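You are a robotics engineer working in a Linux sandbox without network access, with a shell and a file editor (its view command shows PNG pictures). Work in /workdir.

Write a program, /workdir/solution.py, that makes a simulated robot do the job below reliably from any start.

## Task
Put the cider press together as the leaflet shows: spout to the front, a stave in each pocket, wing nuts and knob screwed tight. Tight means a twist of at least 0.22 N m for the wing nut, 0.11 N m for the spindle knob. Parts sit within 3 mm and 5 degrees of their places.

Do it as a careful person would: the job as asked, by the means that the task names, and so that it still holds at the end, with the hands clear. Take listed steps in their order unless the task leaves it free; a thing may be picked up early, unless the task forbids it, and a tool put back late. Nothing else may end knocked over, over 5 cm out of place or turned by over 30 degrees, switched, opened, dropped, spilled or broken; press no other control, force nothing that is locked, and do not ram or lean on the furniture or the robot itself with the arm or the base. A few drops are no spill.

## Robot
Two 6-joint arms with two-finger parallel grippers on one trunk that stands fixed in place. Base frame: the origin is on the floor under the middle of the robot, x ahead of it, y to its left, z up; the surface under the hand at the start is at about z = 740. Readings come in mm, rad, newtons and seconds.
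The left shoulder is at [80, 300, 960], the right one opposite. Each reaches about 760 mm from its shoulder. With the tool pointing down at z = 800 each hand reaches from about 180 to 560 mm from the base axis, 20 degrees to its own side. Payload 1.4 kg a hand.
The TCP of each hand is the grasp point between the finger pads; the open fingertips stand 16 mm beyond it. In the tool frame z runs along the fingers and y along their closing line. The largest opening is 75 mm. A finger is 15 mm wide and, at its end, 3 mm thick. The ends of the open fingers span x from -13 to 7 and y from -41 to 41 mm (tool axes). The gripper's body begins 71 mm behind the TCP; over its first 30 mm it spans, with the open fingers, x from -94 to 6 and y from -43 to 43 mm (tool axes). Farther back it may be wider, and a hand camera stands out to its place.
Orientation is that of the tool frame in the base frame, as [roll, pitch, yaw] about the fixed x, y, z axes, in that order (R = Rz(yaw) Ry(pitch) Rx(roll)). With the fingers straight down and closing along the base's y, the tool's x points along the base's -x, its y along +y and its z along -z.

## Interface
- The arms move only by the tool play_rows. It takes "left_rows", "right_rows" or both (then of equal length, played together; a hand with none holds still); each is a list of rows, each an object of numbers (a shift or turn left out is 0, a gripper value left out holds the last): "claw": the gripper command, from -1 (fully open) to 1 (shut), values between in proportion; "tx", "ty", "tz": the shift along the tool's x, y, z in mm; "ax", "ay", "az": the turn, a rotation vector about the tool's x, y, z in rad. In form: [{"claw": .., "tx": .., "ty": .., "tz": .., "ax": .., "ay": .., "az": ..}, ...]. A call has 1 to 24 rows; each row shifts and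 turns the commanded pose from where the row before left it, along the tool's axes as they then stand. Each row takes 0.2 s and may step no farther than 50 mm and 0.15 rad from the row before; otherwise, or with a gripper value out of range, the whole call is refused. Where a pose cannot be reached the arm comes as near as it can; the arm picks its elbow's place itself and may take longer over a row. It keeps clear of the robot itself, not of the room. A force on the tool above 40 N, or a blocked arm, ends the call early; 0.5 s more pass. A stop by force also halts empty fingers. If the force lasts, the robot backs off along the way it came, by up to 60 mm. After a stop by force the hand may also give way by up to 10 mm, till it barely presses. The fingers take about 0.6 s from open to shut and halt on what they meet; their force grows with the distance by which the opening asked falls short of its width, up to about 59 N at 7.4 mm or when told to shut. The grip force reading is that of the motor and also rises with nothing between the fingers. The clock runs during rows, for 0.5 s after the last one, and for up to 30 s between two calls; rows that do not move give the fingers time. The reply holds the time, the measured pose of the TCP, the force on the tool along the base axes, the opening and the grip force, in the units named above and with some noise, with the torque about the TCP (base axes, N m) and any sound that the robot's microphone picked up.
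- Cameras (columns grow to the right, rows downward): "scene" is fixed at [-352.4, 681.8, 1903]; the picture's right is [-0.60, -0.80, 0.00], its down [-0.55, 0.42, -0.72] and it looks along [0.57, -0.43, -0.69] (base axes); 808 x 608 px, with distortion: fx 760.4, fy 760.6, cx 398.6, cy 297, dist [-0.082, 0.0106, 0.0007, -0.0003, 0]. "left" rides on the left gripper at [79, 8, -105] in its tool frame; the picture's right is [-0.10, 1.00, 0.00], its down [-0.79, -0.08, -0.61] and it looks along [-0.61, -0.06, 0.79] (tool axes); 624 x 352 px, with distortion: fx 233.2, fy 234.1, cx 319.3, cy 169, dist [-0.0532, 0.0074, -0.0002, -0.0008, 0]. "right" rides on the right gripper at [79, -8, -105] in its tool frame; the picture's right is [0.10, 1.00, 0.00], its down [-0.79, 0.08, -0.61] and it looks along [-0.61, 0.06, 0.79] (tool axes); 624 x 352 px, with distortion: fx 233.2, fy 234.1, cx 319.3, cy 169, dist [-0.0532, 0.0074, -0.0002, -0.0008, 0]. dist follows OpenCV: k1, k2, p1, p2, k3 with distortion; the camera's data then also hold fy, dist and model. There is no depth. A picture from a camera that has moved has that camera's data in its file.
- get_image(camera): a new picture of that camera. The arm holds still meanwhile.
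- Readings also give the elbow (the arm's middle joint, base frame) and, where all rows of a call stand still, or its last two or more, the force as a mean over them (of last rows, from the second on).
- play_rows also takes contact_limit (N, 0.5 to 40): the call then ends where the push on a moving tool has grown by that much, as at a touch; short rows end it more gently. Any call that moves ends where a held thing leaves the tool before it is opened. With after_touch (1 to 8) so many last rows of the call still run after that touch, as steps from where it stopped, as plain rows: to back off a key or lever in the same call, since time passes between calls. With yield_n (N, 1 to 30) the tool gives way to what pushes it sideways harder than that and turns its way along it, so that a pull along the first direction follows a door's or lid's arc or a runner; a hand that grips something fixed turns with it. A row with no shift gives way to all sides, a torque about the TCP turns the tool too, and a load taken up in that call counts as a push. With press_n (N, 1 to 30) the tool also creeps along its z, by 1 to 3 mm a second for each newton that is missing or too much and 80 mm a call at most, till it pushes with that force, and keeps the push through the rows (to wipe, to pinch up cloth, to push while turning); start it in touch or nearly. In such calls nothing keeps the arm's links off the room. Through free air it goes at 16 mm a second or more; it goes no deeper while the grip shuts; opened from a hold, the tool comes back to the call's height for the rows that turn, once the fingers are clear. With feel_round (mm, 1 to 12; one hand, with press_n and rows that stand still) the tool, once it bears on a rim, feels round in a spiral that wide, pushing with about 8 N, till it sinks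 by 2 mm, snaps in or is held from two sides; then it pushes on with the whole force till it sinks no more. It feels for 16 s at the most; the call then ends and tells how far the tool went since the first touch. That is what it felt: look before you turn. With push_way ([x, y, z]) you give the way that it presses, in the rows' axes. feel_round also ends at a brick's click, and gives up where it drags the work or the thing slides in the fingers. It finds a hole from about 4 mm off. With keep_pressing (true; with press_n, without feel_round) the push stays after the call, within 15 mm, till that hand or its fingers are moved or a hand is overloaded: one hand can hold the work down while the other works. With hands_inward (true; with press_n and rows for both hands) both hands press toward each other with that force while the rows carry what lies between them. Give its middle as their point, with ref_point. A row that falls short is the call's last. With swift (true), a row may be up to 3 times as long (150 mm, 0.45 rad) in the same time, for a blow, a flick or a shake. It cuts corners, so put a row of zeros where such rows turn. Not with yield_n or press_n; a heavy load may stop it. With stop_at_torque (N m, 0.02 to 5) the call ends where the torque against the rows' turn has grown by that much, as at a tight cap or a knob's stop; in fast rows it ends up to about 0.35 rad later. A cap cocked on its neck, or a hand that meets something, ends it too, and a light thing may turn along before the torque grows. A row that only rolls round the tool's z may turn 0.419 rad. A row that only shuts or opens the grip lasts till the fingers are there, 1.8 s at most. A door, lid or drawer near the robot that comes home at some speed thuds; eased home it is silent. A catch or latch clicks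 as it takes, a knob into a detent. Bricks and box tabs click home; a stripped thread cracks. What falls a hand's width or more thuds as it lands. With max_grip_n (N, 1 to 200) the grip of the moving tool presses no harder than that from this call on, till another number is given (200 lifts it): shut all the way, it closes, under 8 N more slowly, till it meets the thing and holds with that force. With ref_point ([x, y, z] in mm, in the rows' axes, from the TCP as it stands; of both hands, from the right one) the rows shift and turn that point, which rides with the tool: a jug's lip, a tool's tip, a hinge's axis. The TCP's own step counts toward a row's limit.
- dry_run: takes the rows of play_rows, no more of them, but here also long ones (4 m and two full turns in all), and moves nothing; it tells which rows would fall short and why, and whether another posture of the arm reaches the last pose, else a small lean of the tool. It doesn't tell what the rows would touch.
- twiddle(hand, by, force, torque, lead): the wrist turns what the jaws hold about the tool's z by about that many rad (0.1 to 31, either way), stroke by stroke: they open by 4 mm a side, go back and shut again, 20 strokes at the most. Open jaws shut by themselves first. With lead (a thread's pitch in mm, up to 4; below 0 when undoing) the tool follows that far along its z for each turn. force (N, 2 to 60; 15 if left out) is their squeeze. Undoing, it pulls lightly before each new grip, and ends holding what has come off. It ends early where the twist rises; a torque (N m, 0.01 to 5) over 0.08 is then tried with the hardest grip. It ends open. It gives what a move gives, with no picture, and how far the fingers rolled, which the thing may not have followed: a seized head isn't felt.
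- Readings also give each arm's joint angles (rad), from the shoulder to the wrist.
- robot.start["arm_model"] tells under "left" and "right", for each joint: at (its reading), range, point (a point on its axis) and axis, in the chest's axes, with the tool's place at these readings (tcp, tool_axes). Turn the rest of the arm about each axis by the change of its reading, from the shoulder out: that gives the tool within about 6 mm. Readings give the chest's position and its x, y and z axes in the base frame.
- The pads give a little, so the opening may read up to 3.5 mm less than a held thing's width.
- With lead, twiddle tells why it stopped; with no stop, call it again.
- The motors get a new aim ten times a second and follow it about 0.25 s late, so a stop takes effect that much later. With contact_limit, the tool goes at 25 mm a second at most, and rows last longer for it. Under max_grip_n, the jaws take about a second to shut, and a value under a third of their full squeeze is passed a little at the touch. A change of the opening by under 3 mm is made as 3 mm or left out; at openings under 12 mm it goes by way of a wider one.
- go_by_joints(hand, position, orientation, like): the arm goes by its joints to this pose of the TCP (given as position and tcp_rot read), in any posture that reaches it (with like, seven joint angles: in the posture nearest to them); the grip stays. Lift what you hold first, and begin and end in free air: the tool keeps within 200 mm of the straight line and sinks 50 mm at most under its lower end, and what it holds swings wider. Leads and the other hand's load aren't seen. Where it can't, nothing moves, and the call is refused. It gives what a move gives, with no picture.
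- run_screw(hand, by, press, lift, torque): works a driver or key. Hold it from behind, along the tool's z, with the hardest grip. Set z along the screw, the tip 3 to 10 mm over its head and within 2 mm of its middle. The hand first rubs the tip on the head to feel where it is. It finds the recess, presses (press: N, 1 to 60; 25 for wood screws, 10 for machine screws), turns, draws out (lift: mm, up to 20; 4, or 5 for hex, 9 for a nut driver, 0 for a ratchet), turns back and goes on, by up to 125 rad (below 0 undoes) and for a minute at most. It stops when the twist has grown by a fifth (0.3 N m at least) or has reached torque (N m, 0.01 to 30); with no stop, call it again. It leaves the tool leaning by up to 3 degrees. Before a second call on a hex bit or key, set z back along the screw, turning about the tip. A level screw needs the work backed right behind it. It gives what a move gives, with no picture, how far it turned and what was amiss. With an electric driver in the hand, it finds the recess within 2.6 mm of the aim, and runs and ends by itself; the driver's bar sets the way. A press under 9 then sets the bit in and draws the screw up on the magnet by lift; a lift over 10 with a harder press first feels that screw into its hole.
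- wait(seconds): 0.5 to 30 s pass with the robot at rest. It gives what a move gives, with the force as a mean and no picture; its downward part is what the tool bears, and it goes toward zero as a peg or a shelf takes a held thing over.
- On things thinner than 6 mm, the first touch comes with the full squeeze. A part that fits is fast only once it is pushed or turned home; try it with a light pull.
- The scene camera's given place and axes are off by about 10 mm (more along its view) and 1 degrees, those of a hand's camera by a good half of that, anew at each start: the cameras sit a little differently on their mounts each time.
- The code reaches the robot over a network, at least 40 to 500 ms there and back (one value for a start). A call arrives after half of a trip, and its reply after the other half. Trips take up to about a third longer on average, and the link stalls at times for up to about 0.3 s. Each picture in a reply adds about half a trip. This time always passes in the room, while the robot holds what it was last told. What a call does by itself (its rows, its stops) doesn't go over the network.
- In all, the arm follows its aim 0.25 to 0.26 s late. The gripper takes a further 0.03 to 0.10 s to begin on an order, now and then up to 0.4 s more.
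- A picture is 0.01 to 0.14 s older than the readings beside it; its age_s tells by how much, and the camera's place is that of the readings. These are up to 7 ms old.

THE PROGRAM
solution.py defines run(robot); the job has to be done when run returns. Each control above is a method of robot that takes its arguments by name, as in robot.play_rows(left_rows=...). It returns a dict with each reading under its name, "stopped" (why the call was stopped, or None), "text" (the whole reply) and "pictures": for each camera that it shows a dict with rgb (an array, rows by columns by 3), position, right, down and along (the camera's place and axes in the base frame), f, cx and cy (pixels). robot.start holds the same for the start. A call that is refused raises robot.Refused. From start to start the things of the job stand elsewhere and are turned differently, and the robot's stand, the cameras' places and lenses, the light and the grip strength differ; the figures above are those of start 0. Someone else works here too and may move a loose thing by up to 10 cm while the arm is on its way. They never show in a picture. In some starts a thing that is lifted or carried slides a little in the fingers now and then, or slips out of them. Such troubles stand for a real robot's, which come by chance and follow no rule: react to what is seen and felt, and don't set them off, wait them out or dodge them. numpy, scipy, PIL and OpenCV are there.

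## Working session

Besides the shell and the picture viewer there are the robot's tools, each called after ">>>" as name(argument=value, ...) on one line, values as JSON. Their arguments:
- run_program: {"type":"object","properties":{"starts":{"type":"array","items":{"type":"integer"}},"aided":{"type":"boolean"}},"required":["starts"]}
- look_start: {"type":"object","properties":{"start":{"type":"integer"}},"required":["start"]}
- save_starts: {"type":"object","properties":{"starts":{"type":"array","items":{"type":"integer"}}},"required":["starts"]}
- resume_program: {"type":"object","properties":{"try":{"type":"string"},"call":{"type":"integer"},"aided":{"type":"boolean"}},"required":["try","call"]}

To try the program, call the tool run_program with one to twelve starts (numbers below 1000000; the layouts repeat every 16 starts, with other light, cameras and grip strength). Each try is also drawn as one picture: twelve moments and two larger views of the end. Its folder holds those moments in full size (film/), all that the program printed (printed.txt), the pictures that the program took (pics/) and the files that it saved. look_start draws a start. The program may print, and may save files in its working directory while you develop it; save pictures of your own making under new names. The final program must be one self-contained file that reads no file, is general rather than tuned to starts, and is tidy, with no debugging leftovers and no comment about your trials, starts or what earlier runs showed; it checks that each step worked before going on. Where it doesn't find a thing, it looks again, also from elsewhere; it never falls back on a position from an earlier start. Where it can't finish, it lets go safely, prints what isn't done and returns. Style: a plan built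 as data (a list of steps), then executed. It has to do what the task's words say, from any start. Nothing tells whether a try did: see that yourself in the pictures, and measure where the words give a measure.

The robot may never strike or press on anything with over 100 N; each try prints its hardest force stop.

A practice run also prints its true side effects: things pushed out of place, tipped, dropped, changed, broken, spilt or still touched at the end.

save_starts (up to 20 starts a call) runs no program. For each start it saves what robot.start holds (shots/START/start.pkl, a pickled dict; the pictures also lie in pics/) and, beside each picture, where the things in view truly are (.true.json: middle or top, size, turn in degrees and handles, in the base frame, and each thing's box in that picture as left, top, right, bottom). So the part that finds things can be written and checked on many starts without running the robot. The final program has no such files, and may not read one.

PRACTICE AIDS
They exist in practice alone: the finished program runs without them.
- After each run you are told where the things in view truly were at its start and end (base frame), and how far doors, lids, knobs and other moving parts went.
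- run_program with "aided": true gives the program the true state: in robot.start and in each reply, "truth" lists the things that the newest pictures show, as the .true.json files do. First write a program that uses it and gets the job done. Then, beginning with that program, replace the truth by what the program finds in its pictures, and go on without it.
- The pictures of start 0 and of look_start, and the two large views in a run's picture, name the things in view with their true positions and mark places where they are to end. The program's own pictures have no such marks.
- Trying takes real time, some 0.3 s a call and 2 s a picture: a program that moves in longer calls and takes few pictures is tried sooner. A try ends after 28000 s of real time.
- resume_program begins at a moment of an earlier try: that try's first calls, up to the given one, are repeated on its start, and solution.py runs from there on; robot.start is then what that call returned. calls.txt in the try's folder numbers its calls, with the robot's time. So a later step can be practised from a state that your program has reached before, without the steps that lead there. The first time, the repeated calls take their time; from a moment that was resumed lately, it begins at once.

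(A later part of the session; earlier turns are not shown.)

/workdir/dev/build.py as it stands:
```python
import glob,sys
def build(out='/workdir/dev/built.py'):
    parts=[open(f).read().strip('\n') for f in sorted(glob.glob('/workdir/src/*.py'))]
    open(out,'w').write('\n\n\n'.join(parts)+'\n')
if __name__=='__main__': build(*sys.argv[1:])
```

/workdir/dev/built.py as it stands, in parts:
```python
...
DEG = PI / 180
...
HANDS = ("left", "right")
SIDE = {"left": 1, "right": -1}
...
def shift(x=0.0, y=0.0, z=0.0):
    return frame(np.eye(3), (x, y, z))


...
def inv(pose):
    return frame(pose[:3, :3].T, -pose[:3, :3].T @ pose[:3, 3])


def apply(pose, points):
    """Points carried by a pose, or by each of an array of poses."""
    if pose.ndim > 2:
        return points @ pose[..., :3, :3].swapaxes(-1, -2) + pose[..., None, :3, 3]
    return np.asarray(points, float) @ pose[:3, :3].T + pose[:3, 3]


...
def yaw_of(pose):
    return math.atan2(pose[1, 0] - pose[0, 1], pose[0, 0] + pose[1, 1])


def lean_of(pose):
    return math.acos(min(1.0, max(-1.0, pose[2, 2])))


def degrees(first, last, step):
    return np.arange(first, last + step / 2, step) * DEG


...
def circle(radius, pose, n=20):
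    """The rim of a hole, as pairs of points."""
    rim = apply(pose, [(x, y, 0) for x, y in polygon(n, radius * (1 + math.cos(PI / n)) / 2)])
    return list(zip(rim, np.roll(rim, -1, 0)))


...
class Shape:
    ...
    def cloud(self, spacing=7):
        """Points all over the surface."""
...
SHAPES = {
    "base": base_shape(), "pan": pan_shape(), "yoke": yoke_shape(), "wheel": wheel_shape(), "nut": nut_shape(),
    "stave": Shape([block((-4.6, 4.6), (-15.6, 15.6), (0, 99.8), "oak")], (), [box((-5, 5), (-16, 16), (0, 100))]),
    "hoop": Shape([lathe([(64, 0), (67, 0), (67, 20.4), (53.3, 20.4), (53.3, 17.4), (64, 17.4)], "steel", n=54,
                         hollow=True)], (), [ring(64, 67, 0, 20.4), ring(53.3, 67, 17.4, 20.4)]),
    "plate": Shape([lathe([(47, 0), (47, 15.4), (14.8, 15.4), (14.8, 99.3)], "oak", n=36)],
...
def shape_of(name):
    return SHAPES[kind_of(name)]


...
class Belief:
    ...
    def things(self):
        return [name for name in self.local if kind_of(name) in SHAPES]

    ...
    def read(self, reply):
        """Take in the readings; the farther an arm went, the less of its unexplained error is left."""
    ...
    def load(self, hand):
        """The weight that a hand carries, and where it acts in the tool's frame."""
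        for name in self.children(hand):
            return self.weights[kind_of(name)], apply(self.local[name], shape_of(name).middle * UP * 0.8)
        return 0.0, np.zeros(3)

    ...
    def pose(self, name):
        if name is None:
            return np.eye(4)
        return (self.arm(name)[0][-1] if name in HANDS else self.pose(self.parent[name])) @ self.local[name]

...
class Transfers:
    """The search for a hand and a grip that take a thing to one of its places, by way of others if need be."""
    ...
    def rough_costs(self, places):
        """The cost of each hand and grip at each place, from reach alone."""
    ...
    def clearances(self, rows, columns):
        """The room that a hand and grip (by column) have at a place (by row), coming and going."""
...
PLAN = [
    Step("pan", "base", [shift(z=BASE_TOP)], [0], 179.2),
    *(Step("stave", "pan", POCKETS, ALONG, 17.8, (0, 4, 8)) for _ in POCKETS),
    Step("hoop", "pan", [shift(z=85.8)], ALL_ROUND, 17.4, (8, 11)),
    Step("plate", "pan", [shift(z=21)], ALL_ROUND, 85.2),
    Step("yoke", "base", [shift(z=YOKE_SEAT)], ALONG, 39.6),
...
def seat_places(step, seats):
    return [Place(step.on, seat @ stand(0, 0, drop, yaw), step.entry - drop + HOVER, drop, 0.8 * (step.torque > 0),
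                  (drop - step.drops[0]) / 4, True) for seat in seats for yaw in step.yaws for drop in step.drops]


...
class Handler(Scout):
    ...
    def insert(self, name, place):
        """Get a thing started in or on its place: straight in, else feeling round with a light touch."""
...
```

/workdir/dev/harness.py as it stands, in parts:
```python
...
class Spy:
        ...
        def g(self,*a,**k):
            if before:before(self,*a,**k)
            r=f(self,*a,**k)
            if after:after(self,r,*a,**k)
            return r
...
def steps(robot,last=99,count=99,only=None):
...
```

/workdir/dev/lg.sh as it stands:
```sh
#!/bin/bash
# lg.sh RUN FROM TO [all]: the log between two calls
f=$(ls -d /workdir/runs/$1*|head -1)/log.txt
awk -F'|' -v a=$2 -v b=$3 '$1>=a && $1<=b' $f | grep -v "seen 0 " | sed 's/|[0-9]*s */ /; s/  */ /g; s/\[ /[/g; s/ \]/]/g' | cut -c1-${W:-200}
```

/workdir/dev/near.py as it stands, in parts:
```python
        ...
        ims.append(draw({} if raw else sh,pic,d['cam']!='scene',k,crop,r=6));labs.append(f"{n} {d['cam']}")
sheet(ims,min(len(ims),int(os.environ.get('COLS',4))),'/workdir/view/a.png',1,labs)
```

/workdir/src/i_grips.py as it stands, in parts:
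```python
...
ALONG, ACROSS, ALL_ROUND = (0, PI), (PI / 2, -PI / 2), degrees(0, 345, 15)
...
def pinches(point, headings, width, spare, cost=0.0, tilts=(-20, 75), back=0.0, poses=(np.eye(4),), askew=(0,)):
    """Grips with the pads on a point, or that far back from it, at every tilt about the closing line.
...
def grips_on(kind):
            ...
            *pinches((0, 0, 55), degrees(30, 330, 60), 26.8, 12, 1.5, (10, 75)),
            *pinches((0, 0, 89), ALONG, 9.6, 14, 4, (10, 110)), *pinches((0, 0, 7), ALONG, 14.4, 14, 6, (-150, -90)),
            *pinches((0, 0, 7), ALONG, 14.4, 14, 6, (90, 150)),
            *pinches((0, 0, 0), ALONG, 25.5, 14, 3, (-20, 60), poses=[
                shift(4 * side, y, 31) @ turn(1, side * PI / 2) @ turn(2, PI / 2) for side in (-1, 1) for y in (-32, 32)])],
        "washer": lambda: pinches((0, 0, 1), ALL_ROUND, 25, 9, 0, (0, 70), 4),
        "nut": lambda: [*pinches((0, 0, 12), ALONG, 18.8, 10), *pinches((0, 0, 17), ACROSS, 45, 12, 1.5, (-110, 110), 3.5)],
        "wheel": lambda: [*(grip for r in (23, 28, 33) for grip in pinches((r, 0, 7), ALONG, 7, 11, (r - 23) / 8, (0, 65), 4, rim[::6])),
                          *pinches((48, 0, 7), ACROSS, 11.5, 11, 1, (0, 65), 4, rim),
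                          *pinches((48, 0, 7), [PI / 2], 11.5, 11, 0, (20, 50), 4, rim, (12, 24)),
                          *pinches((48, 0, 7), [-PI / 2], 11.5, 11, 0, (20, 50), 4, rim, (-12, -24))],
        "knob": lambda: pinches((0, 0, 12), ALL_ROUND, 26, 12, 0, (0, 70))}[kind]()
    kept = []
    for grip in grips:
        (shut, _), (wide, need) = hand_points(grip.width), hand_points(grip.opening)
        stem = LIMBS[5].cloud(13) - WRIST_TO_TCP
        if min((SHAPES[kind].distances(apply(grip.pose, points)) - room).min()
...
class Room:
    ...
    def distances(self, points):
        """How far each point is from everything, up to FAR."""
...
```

```bash
cd /workdir; python - <<'E'
p='src/i_grips.py';s=open(p).read()
s=s.replace('''                          *pinches((48, 0, 7), ACROSS, 11.5, 11, 1,''','''                          *pinches((0, 0, 8), degrees(45, 315, 90), 33.4, 9, 1, (0, 65), 3),
                          *pinches((48, 0, 7), ACROSS, 11.5, 11, 1,''')
open(p,'w').write(s)
E
python dev/build.py; python dev/t27.py; cat > solution.py <<'E'
import sys;sys.path.insert(0,'/workdir/dev')
from harness import *
def run(robot):
    old=S.grips_on
    S.grips_on=lambda k:[g for g in old(k) if k!='wheel' or g.width>30 or not g.firm]
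    steps(robot)
E
```

```text
[(21, 0), (20, 5), (19, 10), (18, 15), (27, -10), (28, -15), (29, -20), (30, -25), (31, -30), (32, -35), (32, -40), (33, -45), (33, -50), (26, 0), (25, 5), (24, 10), (23, 15), (22, 20), (21, 25), (20, 30), (19, 35), (19, 40), (30, 0), (31, -5), (32, -10), (33, -15), (34, -20), (35, -25), (36, -30), (27, 20), (26, 25), (25, 30), (24, 35), (24, 40), (23, 45), (23, 50), (22, 55)]
0 [ 547. -216.] 2 rw7t30/30c7  knob rw26t40/40c4 1s
1 [ 572. -253.] 20 rw7t30/30c7  knob rw26t35/35c4 1s
2 [ 626. -198.] 29 rw12t0/0c26>lw7t30/30c9  knob rw26t45/45c4 4s
3 [ 614. -254.] 17 rw33t30/30c8  knob rw26t40/40c4 1s
4 [ 660. -253.] 95 rw7t20/20c27>rw7t30/30c9  knob rw26t45/45c4 3s
5 [ 732. -150.] 28 FAIL  knob rw26t45/45c21>lw26t55/55c4 3s
6 [ 617. -120.] 90 rw12t0/0c25>lw7t30/30c6  knob lw26t35/35c4 3s
7 [554. -47.] 3 rw12t0/0c21>lw7t20/20c5  knob rw26t45/45c7 4s
8 [ 612. -142.] 61 rw12t0/0c24>lw7t30/30c6  knob rw26t0/0c19>lw26t45/45c4 6s
9 [ 652. -204.] 1 FAIL  knob rw26t45/45c5 4s
10 [ 547. -226.] 74 rw33t25/25c9  knob rw26t40/40c4 1s
11 [ 551. -260.] -1 rw33t30/30c8  knob rw26t40/40c4 1s
12 [ 590. -205.] 7 rw7t15/15c24>lw7t30/30c7  knob rw26t45/45c5 4s
13 [ 647. -183.] -3 FAIL  knob rw26t45/45c21>lw26t50/50c4 11s
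14 [555. -85.] -1 rw7t0/0c21>lw7t25/25c6  knob rw26t0/0c18>lw26t45/45c4 8s
15 [ 646. -288.] 1 rw7t30/30c9  knob rw26t45/45c4 1s
```

>>> resume_program(try="033_start0", call=315)

```text
start 0: the program ran to its end; ended at 778 s after 26 calls; force stops 0; side effects: none; picture: runs/034_start0/film.png
truly, at the start (base frame, mm): juice pan middle [364.0, -302.0, 752.0], turned 85.0 degrees; oak stave middle [307.0, 337.0, 796.0], turned -96.0 degrees; oak stave middle [303.0, 303.0, 796.0], turned -96.0 degrees; oak stave middle [300.0, 269.0, 796.0], turned -96.0 degrees; oak stave middle [296.0, 235.0, 796.0], turned -96.0 degrees; oak stave middle [293.0, 201.0, 796.0], turned -96.0 degrees; oak stave middle [371.0, 313.0, 796.0], turned -96.0 degrees; oak stave middle [367.0, 279.0, 796.0], turned -96.0 degrees; oak stave middle [364.0, 245.0, 796.0], turned -96.0 degrees; oak stave middle [360.0, 211.0, 796.0], turned -96.0 degrees; basket hoop middle [613.0, 237.0, 750.0], turned 102.0 degrees; pressing plate middle [519.0, 449.0, 790.0], turned 140.0 degrees; press yoke middle [679.0, 59.0, 792.0], turned -178.0 degrees; post washer middle [309.0, 16.0, 755.0], turned -79.0 degrees; post washer middle [319.0, -35.0, 755.0], turned -79.0 degrees; hand wheel middle [545.0, -217.0, 746.0], turned -88.0 degrees
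truly, at the end (base frame, mm): juice pan middle [364.0, -302.0, 752.0], turned 85.0 degrees; oak stave middle [307.0, 337.0, 796.0], turned -96.0 degrees; oak stave middle [303.0, 303.0, 796.0], turned -96.0 degrees; oak stave middle [300.0, 269.0, 796.0], turned -96.0 degrees; oak stave middle [296.0, 235.0, 796.0], turned -96.0 degrees; oak stave middle [293.0, 201.0, 796.0], turned -96.0 degrees; oak stave middle [371.0, 313.0, 796.0], turned -96.0 degrees; oak stave middle [367.0, 279.0, 796.0], turned -96.0 degrees; oak stave middle [364.0, 245.0, 796.0], turned -96.0 degrees; oak stave middle [360.0, 211.0, 796.0], turned -96.0 degrees; basket hoop middle [613.0, 237.0, 750.0], turned 102.0 degrees; pressing plate middle [519.0, 449.0, 790.0], turned 140.0 degrees; press yoke middle [445.0, 0.0, 949.0], turned 90.0 degrees; post washer middle [444.0, -102.0, 943.0], turned -98.0 degrees; post washer middle [445.0, 102.0, 943.0], turned -154.0 degrees; hand wheel middle [445.0, 0.0, 984.0], turned -90.0 degrees
resumed /workdir/runs/033_start0/c0315.pkl step 17 off 3.0
step 17 wheel done: call 341 (26 calls, 50 s)
step 18 MISHAP no grip takes the knob to its place
```

```bash
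cd /workdir; W=170 dev/lg.sh 034 315 400 | grep -v "stave\|rack\|base\|pan\|nut" ; cat > /tmp/t.py <<'E'
import sys;sys.path.insert(0,'dev')
from built import *
import pickle
np.set_printoptions(precision=1,suppress=True,linewidth=190)
n,k,d=pickle.load(open('runs/034_start0/c0341.pkl','rb'));B=d['belief']
for n in ('knob','pan','wheel','yoke'):print(n,B.parent[n],B.pose(n)[:3,3],lean_of(B.pose(n))/DEG)
T=Transfers(B,'knob',seat_places(PLAN[18],PLAN[18].seats),20);T.places+=T.goals
c=T.rough_costs(T.places);print(np.isfinite(c).sum(1))
for r in (0,1,7):
  cols=np.flatnonzero(np.isfinite(c[r]));print(T.clearances(np.full(len(cols),r),cols).max() if len(cols) else None)
E
python /tmp/t.py
```

```text
315 FETCH wheel right w 33.4 tilt 30 at [546.1 -216.1 739.9]
315 travel right
316 play 15 r [528.5 -234.9 802.8] F[-3.4 -1. 1.3] T[0.03, 0.0, 0.07] w42.6
317 R cradle ok sup 0.73 seen 77 sur 3 [-0.4 0.6 -0.4] [-0. 0. 0.]
317 R wheel ok sup 0.75 seen 437 sur 7 [0.6 1.9 -0.5] [-0.2 -0.1 -0.1]
318 play 3 r [534.7 -226.5 772.1] F[-3.3 -0.2 0.3] T[0.01, -0.04, -0.02] w42.6
319 R wheel ok sup 0.70 seen 443 sur 2 [0.6 -0.2 -0.4] [0.3 -0.4 -0.4]
320 play 2 r [539.1 -221.9 753.] F[-6.1 -1.5 2.8] T[0.06, -0.03, -0.01] w42.6
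321 play 1 r [539.1 -221.8 753.4] F[-1.2 -0.9 2.] T[0.02, 0.03, 0.02] w42.6
322 play 1 r [539.1 -221.8 753.3] F[-1.6 -1.2 2.1] T[0.07, 0.04, 0.01] w42.6
323 play 1 r [541.3 -221. 753.7] F[2.2 -1. 1.6] T[0.02, 0.03, 0.01] w33.2
324 play 3 r [539.5 -220.7 772.6] F[-1.8 -0.2 -3.5] T[0.01, -0.05, 0.03] w33.2
325 R wheel ok sup 0.71 seen 431 sur 1 [-0.5 -0.3 0.6] [-0. 0.2 0.4]
325 PUT wheel yoke [0. 0. 78.5] yaw 0 tilt 30 drop 0
325 travel right
326 play 21 r [444.1 -5.7 1039.9] F[4.7 2.5 0.8] T[0.01, 0.01, 0.05] w33.2
327 R wheel ok sup 0.74 seen 433 sur 0 [0. 0. -0.1] [-0. -0.1 0.1]
327 R yoke ok sup 0.69 seen 322 sur 2 [0.6 0.1 0.1] [-0. 0.1 -0.1]
328 play 1 r [446.3 -7.5 1030.3] F[4.9 4.8 0.5] T[-0.03, 0.11, 0.01] w33.2
329 R wheel ok sup 0.73 seen 434 sur 0 [0. 0. 0.] [0.1 -0. 0.1]
329 R yoke ok sup 0.71 seen 337 sur 2 [0.1 0.1 -0.7] [0.1 0.1 -0.]
329 doubt 0.55 weight 3.34
330 play 14 l [336.2 93.5 1043.5] F[1.2 0.8 2.5] T[0.06, 0.1, -0.05] w75.0
331 L yoke ok sup 0.76 seen 230 sur 6 [-0.3 -0.1 0.5] [-0.1 -0.1 -0.]
331 L wheel ok sup 0.66 seen 165 sur 2 [0.4 0.4 -0.1] [-0.2 0. -0.1]
332 play 1 r [444. -10.5 1022.6] F[-5.3 -1.7 -5.4] T[-0.03, -0.05, -0.04] w33.2
332 doubt 0.51 weight 2.81
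332 off wheel [-0.6 1.2 30.7] [0.5 -0.5 -0.4]
333 play 1 r [444. -10.9 1020.] F[-6.7 -4.1 -7.1] T[0.04, -0.03, 0.03] w33.2
333 doubt 0.57 weight 3.31
333 off wheel [-0.7 0.6 27.7] [-0.1 0.3 -0.5]
334 play 7 r [447.4 -9.4 1016.1] F[2.4 1.4 0.2] T[-0.04, 0.03, -0.01] w33.2
334 off wheel [3. 2.1 24.1] [0.8 -0.9 -0.6]
335 play 24 r [444.5 -11.5 1009.] F[2.4 2.3 -1.4] T[-0.03, 0.06, 0.0] w33.2
335 off wheel [-0.1 -0.4 16.6] [-0.1 0.5 -0.6]
336 play 2 r [444.5 -10.2 1007.] F[5.3 1.8 2.6] T[-0.05, 0.08, 0.08] w33.2
337 play 1 r [444.4 -10.7 1005.8] F[-5.8 -5.5 0.3] T[0.01, -0.02, 0.05] w33.2
337 off wheel [0.2 0.3 13.7] [1. -0.9 -0.5]
338 play 1 r [446.8 -10.5 1004.8] F[6.5 3.7 3.] T[-0.05, 0.06, -0.06] w42.2
339 play 4 r [438.8 -19.5 1051.4] F[-3. -2.1 -1.3] T[0.01, -0.04, -0.02] w42.2
340 R yoke ok sup 0.49 seen 164 sur 1 [-0. -0.3 -0.2] [-0.1 0. -0.]
340 R wheel NO sup 0.80 seen 464 sur 50 [-0.8 -0.7 -11.6] [-1.5 0.6 0.6]
340 off wheel [0.2 0.3 13.8] [1. -0.9 -0.5]
341 wait 0 {'seconds': 0.5} l [335.7 92.6 1043.1] F[0.5 1.1 -0.7] T[0.01, 0.01, -0.06] w75.0 r [438.8 -19.5 1051.4] F[-1.3 -0.6 -1.1] T[0.01, -0.05, -0.01] w42.2
341 CHECKPOINT 18 
341 MISHAP no grip takes the knob to its place
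knob None [ 513.5 -358.8  740. ] 7.044020649815916e-05
pan None [ 353.8 -301.8  740.1] 0.1470103335797871
wheel yoke [445.9   0.7 990.3] 1.191491548762799
yoke base [445.2   0.5 898. ] 0.32252317000414366
[144  88  88  88  88  88  88  88  88  88  88  88  88  88  88  88  88  88  88  88  88  88  88  88  88]
3.4996755018887598
-2.1882131069939064
-2.1882131069939064
```

```bash
cd /workdir; cat > dev/t29.py <<'E'
import sys;sys.path.insert(0,'dev')
from t26 import *
np.set_printoptions(precision=0,suppress=True,linewidth=190)
tiles=[]
for s in range(16):
    B=load(s);b=inv(B.pose('base'));Y=b@B.pose('yoke');C=b@B.pose('cradle') if 'cradle' in B.local else np.eye(4)
    pan=np.concatenate([apply(shift(z=z),SHAPES['pan'].cloud(5)) for z in range(25,125,10)])
    d=SHAPES['yoke'].distances(apply(inv(Y),pan)).min()
    print(s,'yoke',Y[:3,3],'yaw %.0f lean %.0f'%(yaw_of(Y)/DEG,lean_of(Y)/DEG),'z',Y[:3,2]*100,'cradle',C[:3,3],'%.0f %.0f'%(yaw_of(C)/DEG,lean_of(C)/DEG),'gap %.0f'%d,'table',B.table.ravel())
    im=np.full((520,470,3),255,np.uint8);f=lambda p:np.c_[(650-p[:,1])*.4,(1020-p[:,0])*.6].astype(int)
    f=lambda p:np.c_[(700-p[:,1])*.36,(1020-p[:,0])*.36].astype(int);im=im[:320].copy()
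    (a,c),(e,g)=B.table;cv2.polylines(im,[f(np.array([(a,e),(a,g),(c,g),(c,e)]))],True,(0,0,0))
    for n in B.things():
        for pts,_,st in shape_of(n).pieces:
            col={'oak':(40,100,160),'pine':(120,190,220),'red':(0,0,200),'green':(0,120,0),'brass':(0,180,220),'steel':(130,130,130),'black':(0,0,0)}.get(st,(200,200,200))
            cv2.polylines(im,[cv2.convexHull(f(apply(B.pose(n),pts)))],True,col if n!='yoke' else (255,0,0))
    for h in HANDS:cv2.circle(im,f(np.array([(150,300*SIDE[h])]))[0],3,(0,0,0))
    cv2.putText(im,str(s),(5,20),0,.7,(0,0,0));tiles.append(im)
cv2.imwrite('view/a.png',np.vstack([np.hstack(tiles[k:k+4]) for k in range(0,16,4)]))
E
python dev/t29.py
```

```text
0 yoke [227.  58.   1.] yaw 92 lean 8 z [14.  1. 99.] cradle [137.  -0.   0.] -0 0 gap 36 table [ 240.  950. -680.  700.]
1 yoke [201.  -3.  17.] yaw -1 lean 90 z [100.  -1.   0.] cradle [136.   0.  -0.] -0 0 gap 121 table [ 240.  950. -680.  700.]
2 yoke [117.  24.   9.] yaw 147 lean 1 z [ -1.  -1. 100.] cradle [137.  -0.  -0.] -0 0 gap -11 table [ 290. 1000. -630.  750.]
3 yoke [246.   2.  -0.] yaw 27 lean 0 z [  1.   0. 100.] cradle [136.   0.   0.] 0 0 gap 124 table [ 240.  950. -680.  700.]
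4 yoke [101.   8.   4.] yaw 68 lean 10 z [18. -1. 98.] cradle [137.  -0.  -0.] 0 0 gap -13 table [ 340. 1050. -740.  650.]
5 yoke [154.  84.   1.] yaw 86 lean 6 z [ 10.   1. 100.] cradle [136.  -6.  -0.] 180 0 gap 3 table [ 390. 1100. -590.  790.]
6 yoke [156.  26.  31.] yaw -121 lean 83 z [-39. -91.  12.] cradle [137.  -0.   0.] -180 0 gap -13 table [ 290. 1000. -580.  800.]
7 yoke [170.  11.   0.] yaw 121 lean 4 z [  7.   2. 100.] cradle [137.  -0.  -0.] -180 0 gap -7 table [ 240.  950. -530.  860.]
8 yoke [217.  60.  -0.] yaw 56 lean 1 z [  1.   1. 100.] cradle [137.  -1.  -0.] 0 0 gap 76 table [ 290. 1000. -590.  800.]
9 yoke [140. -21.   6.] yaw 123 lean 2 z [  2.   2. 100.] cradle [171. -32.  -0.] 29 0 gap -3 table [ 330. 1040. -680.  700.]
10 yoke [228.  54.  -0.] yaw 3 lean 0 z [  0.  -0. 100.] cradle [137.  -0.  -0.] 0 0 gap 133 table [ 240.  950. -680.  710.]
11 yoke [176.  32.   2.] yaw 81 lean 12 z [ 11. -18.  98.] cradle [141.   2.  -0.] 176 0 gap -12 table [ 240.  950. -680.  700.]
12 yoke [219. -73.  -0.] yaw 104 lean 0 z [  0.  -0. 100.] cradle [137.  -0.  -0.] -0 0 gap 50 table [ 290. 1000. -630.  750.]
13 yoke [125. -28.   6.] yaw 104 lean 2 z [  4.   0. 100.] cradle [137.  -1.  -0.] 180 0 gap -13 table [ 340. 1050. -620.  760.]
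14 yoke [132. -20.   6.] yaw 112 lean 2 z [  3.   1. 100.] cradle [137.   0.  -0.] -0 0 gap -13 table [ 240.  960. -530.  850.]
15 yoke [183. -80.  16.] yaw -60 lean 89 z [ 50. -87.   1.] cradle [137.  -0.  -0.] 0 0 gap 79 table [ 290. 1000. -680.  710.]
```

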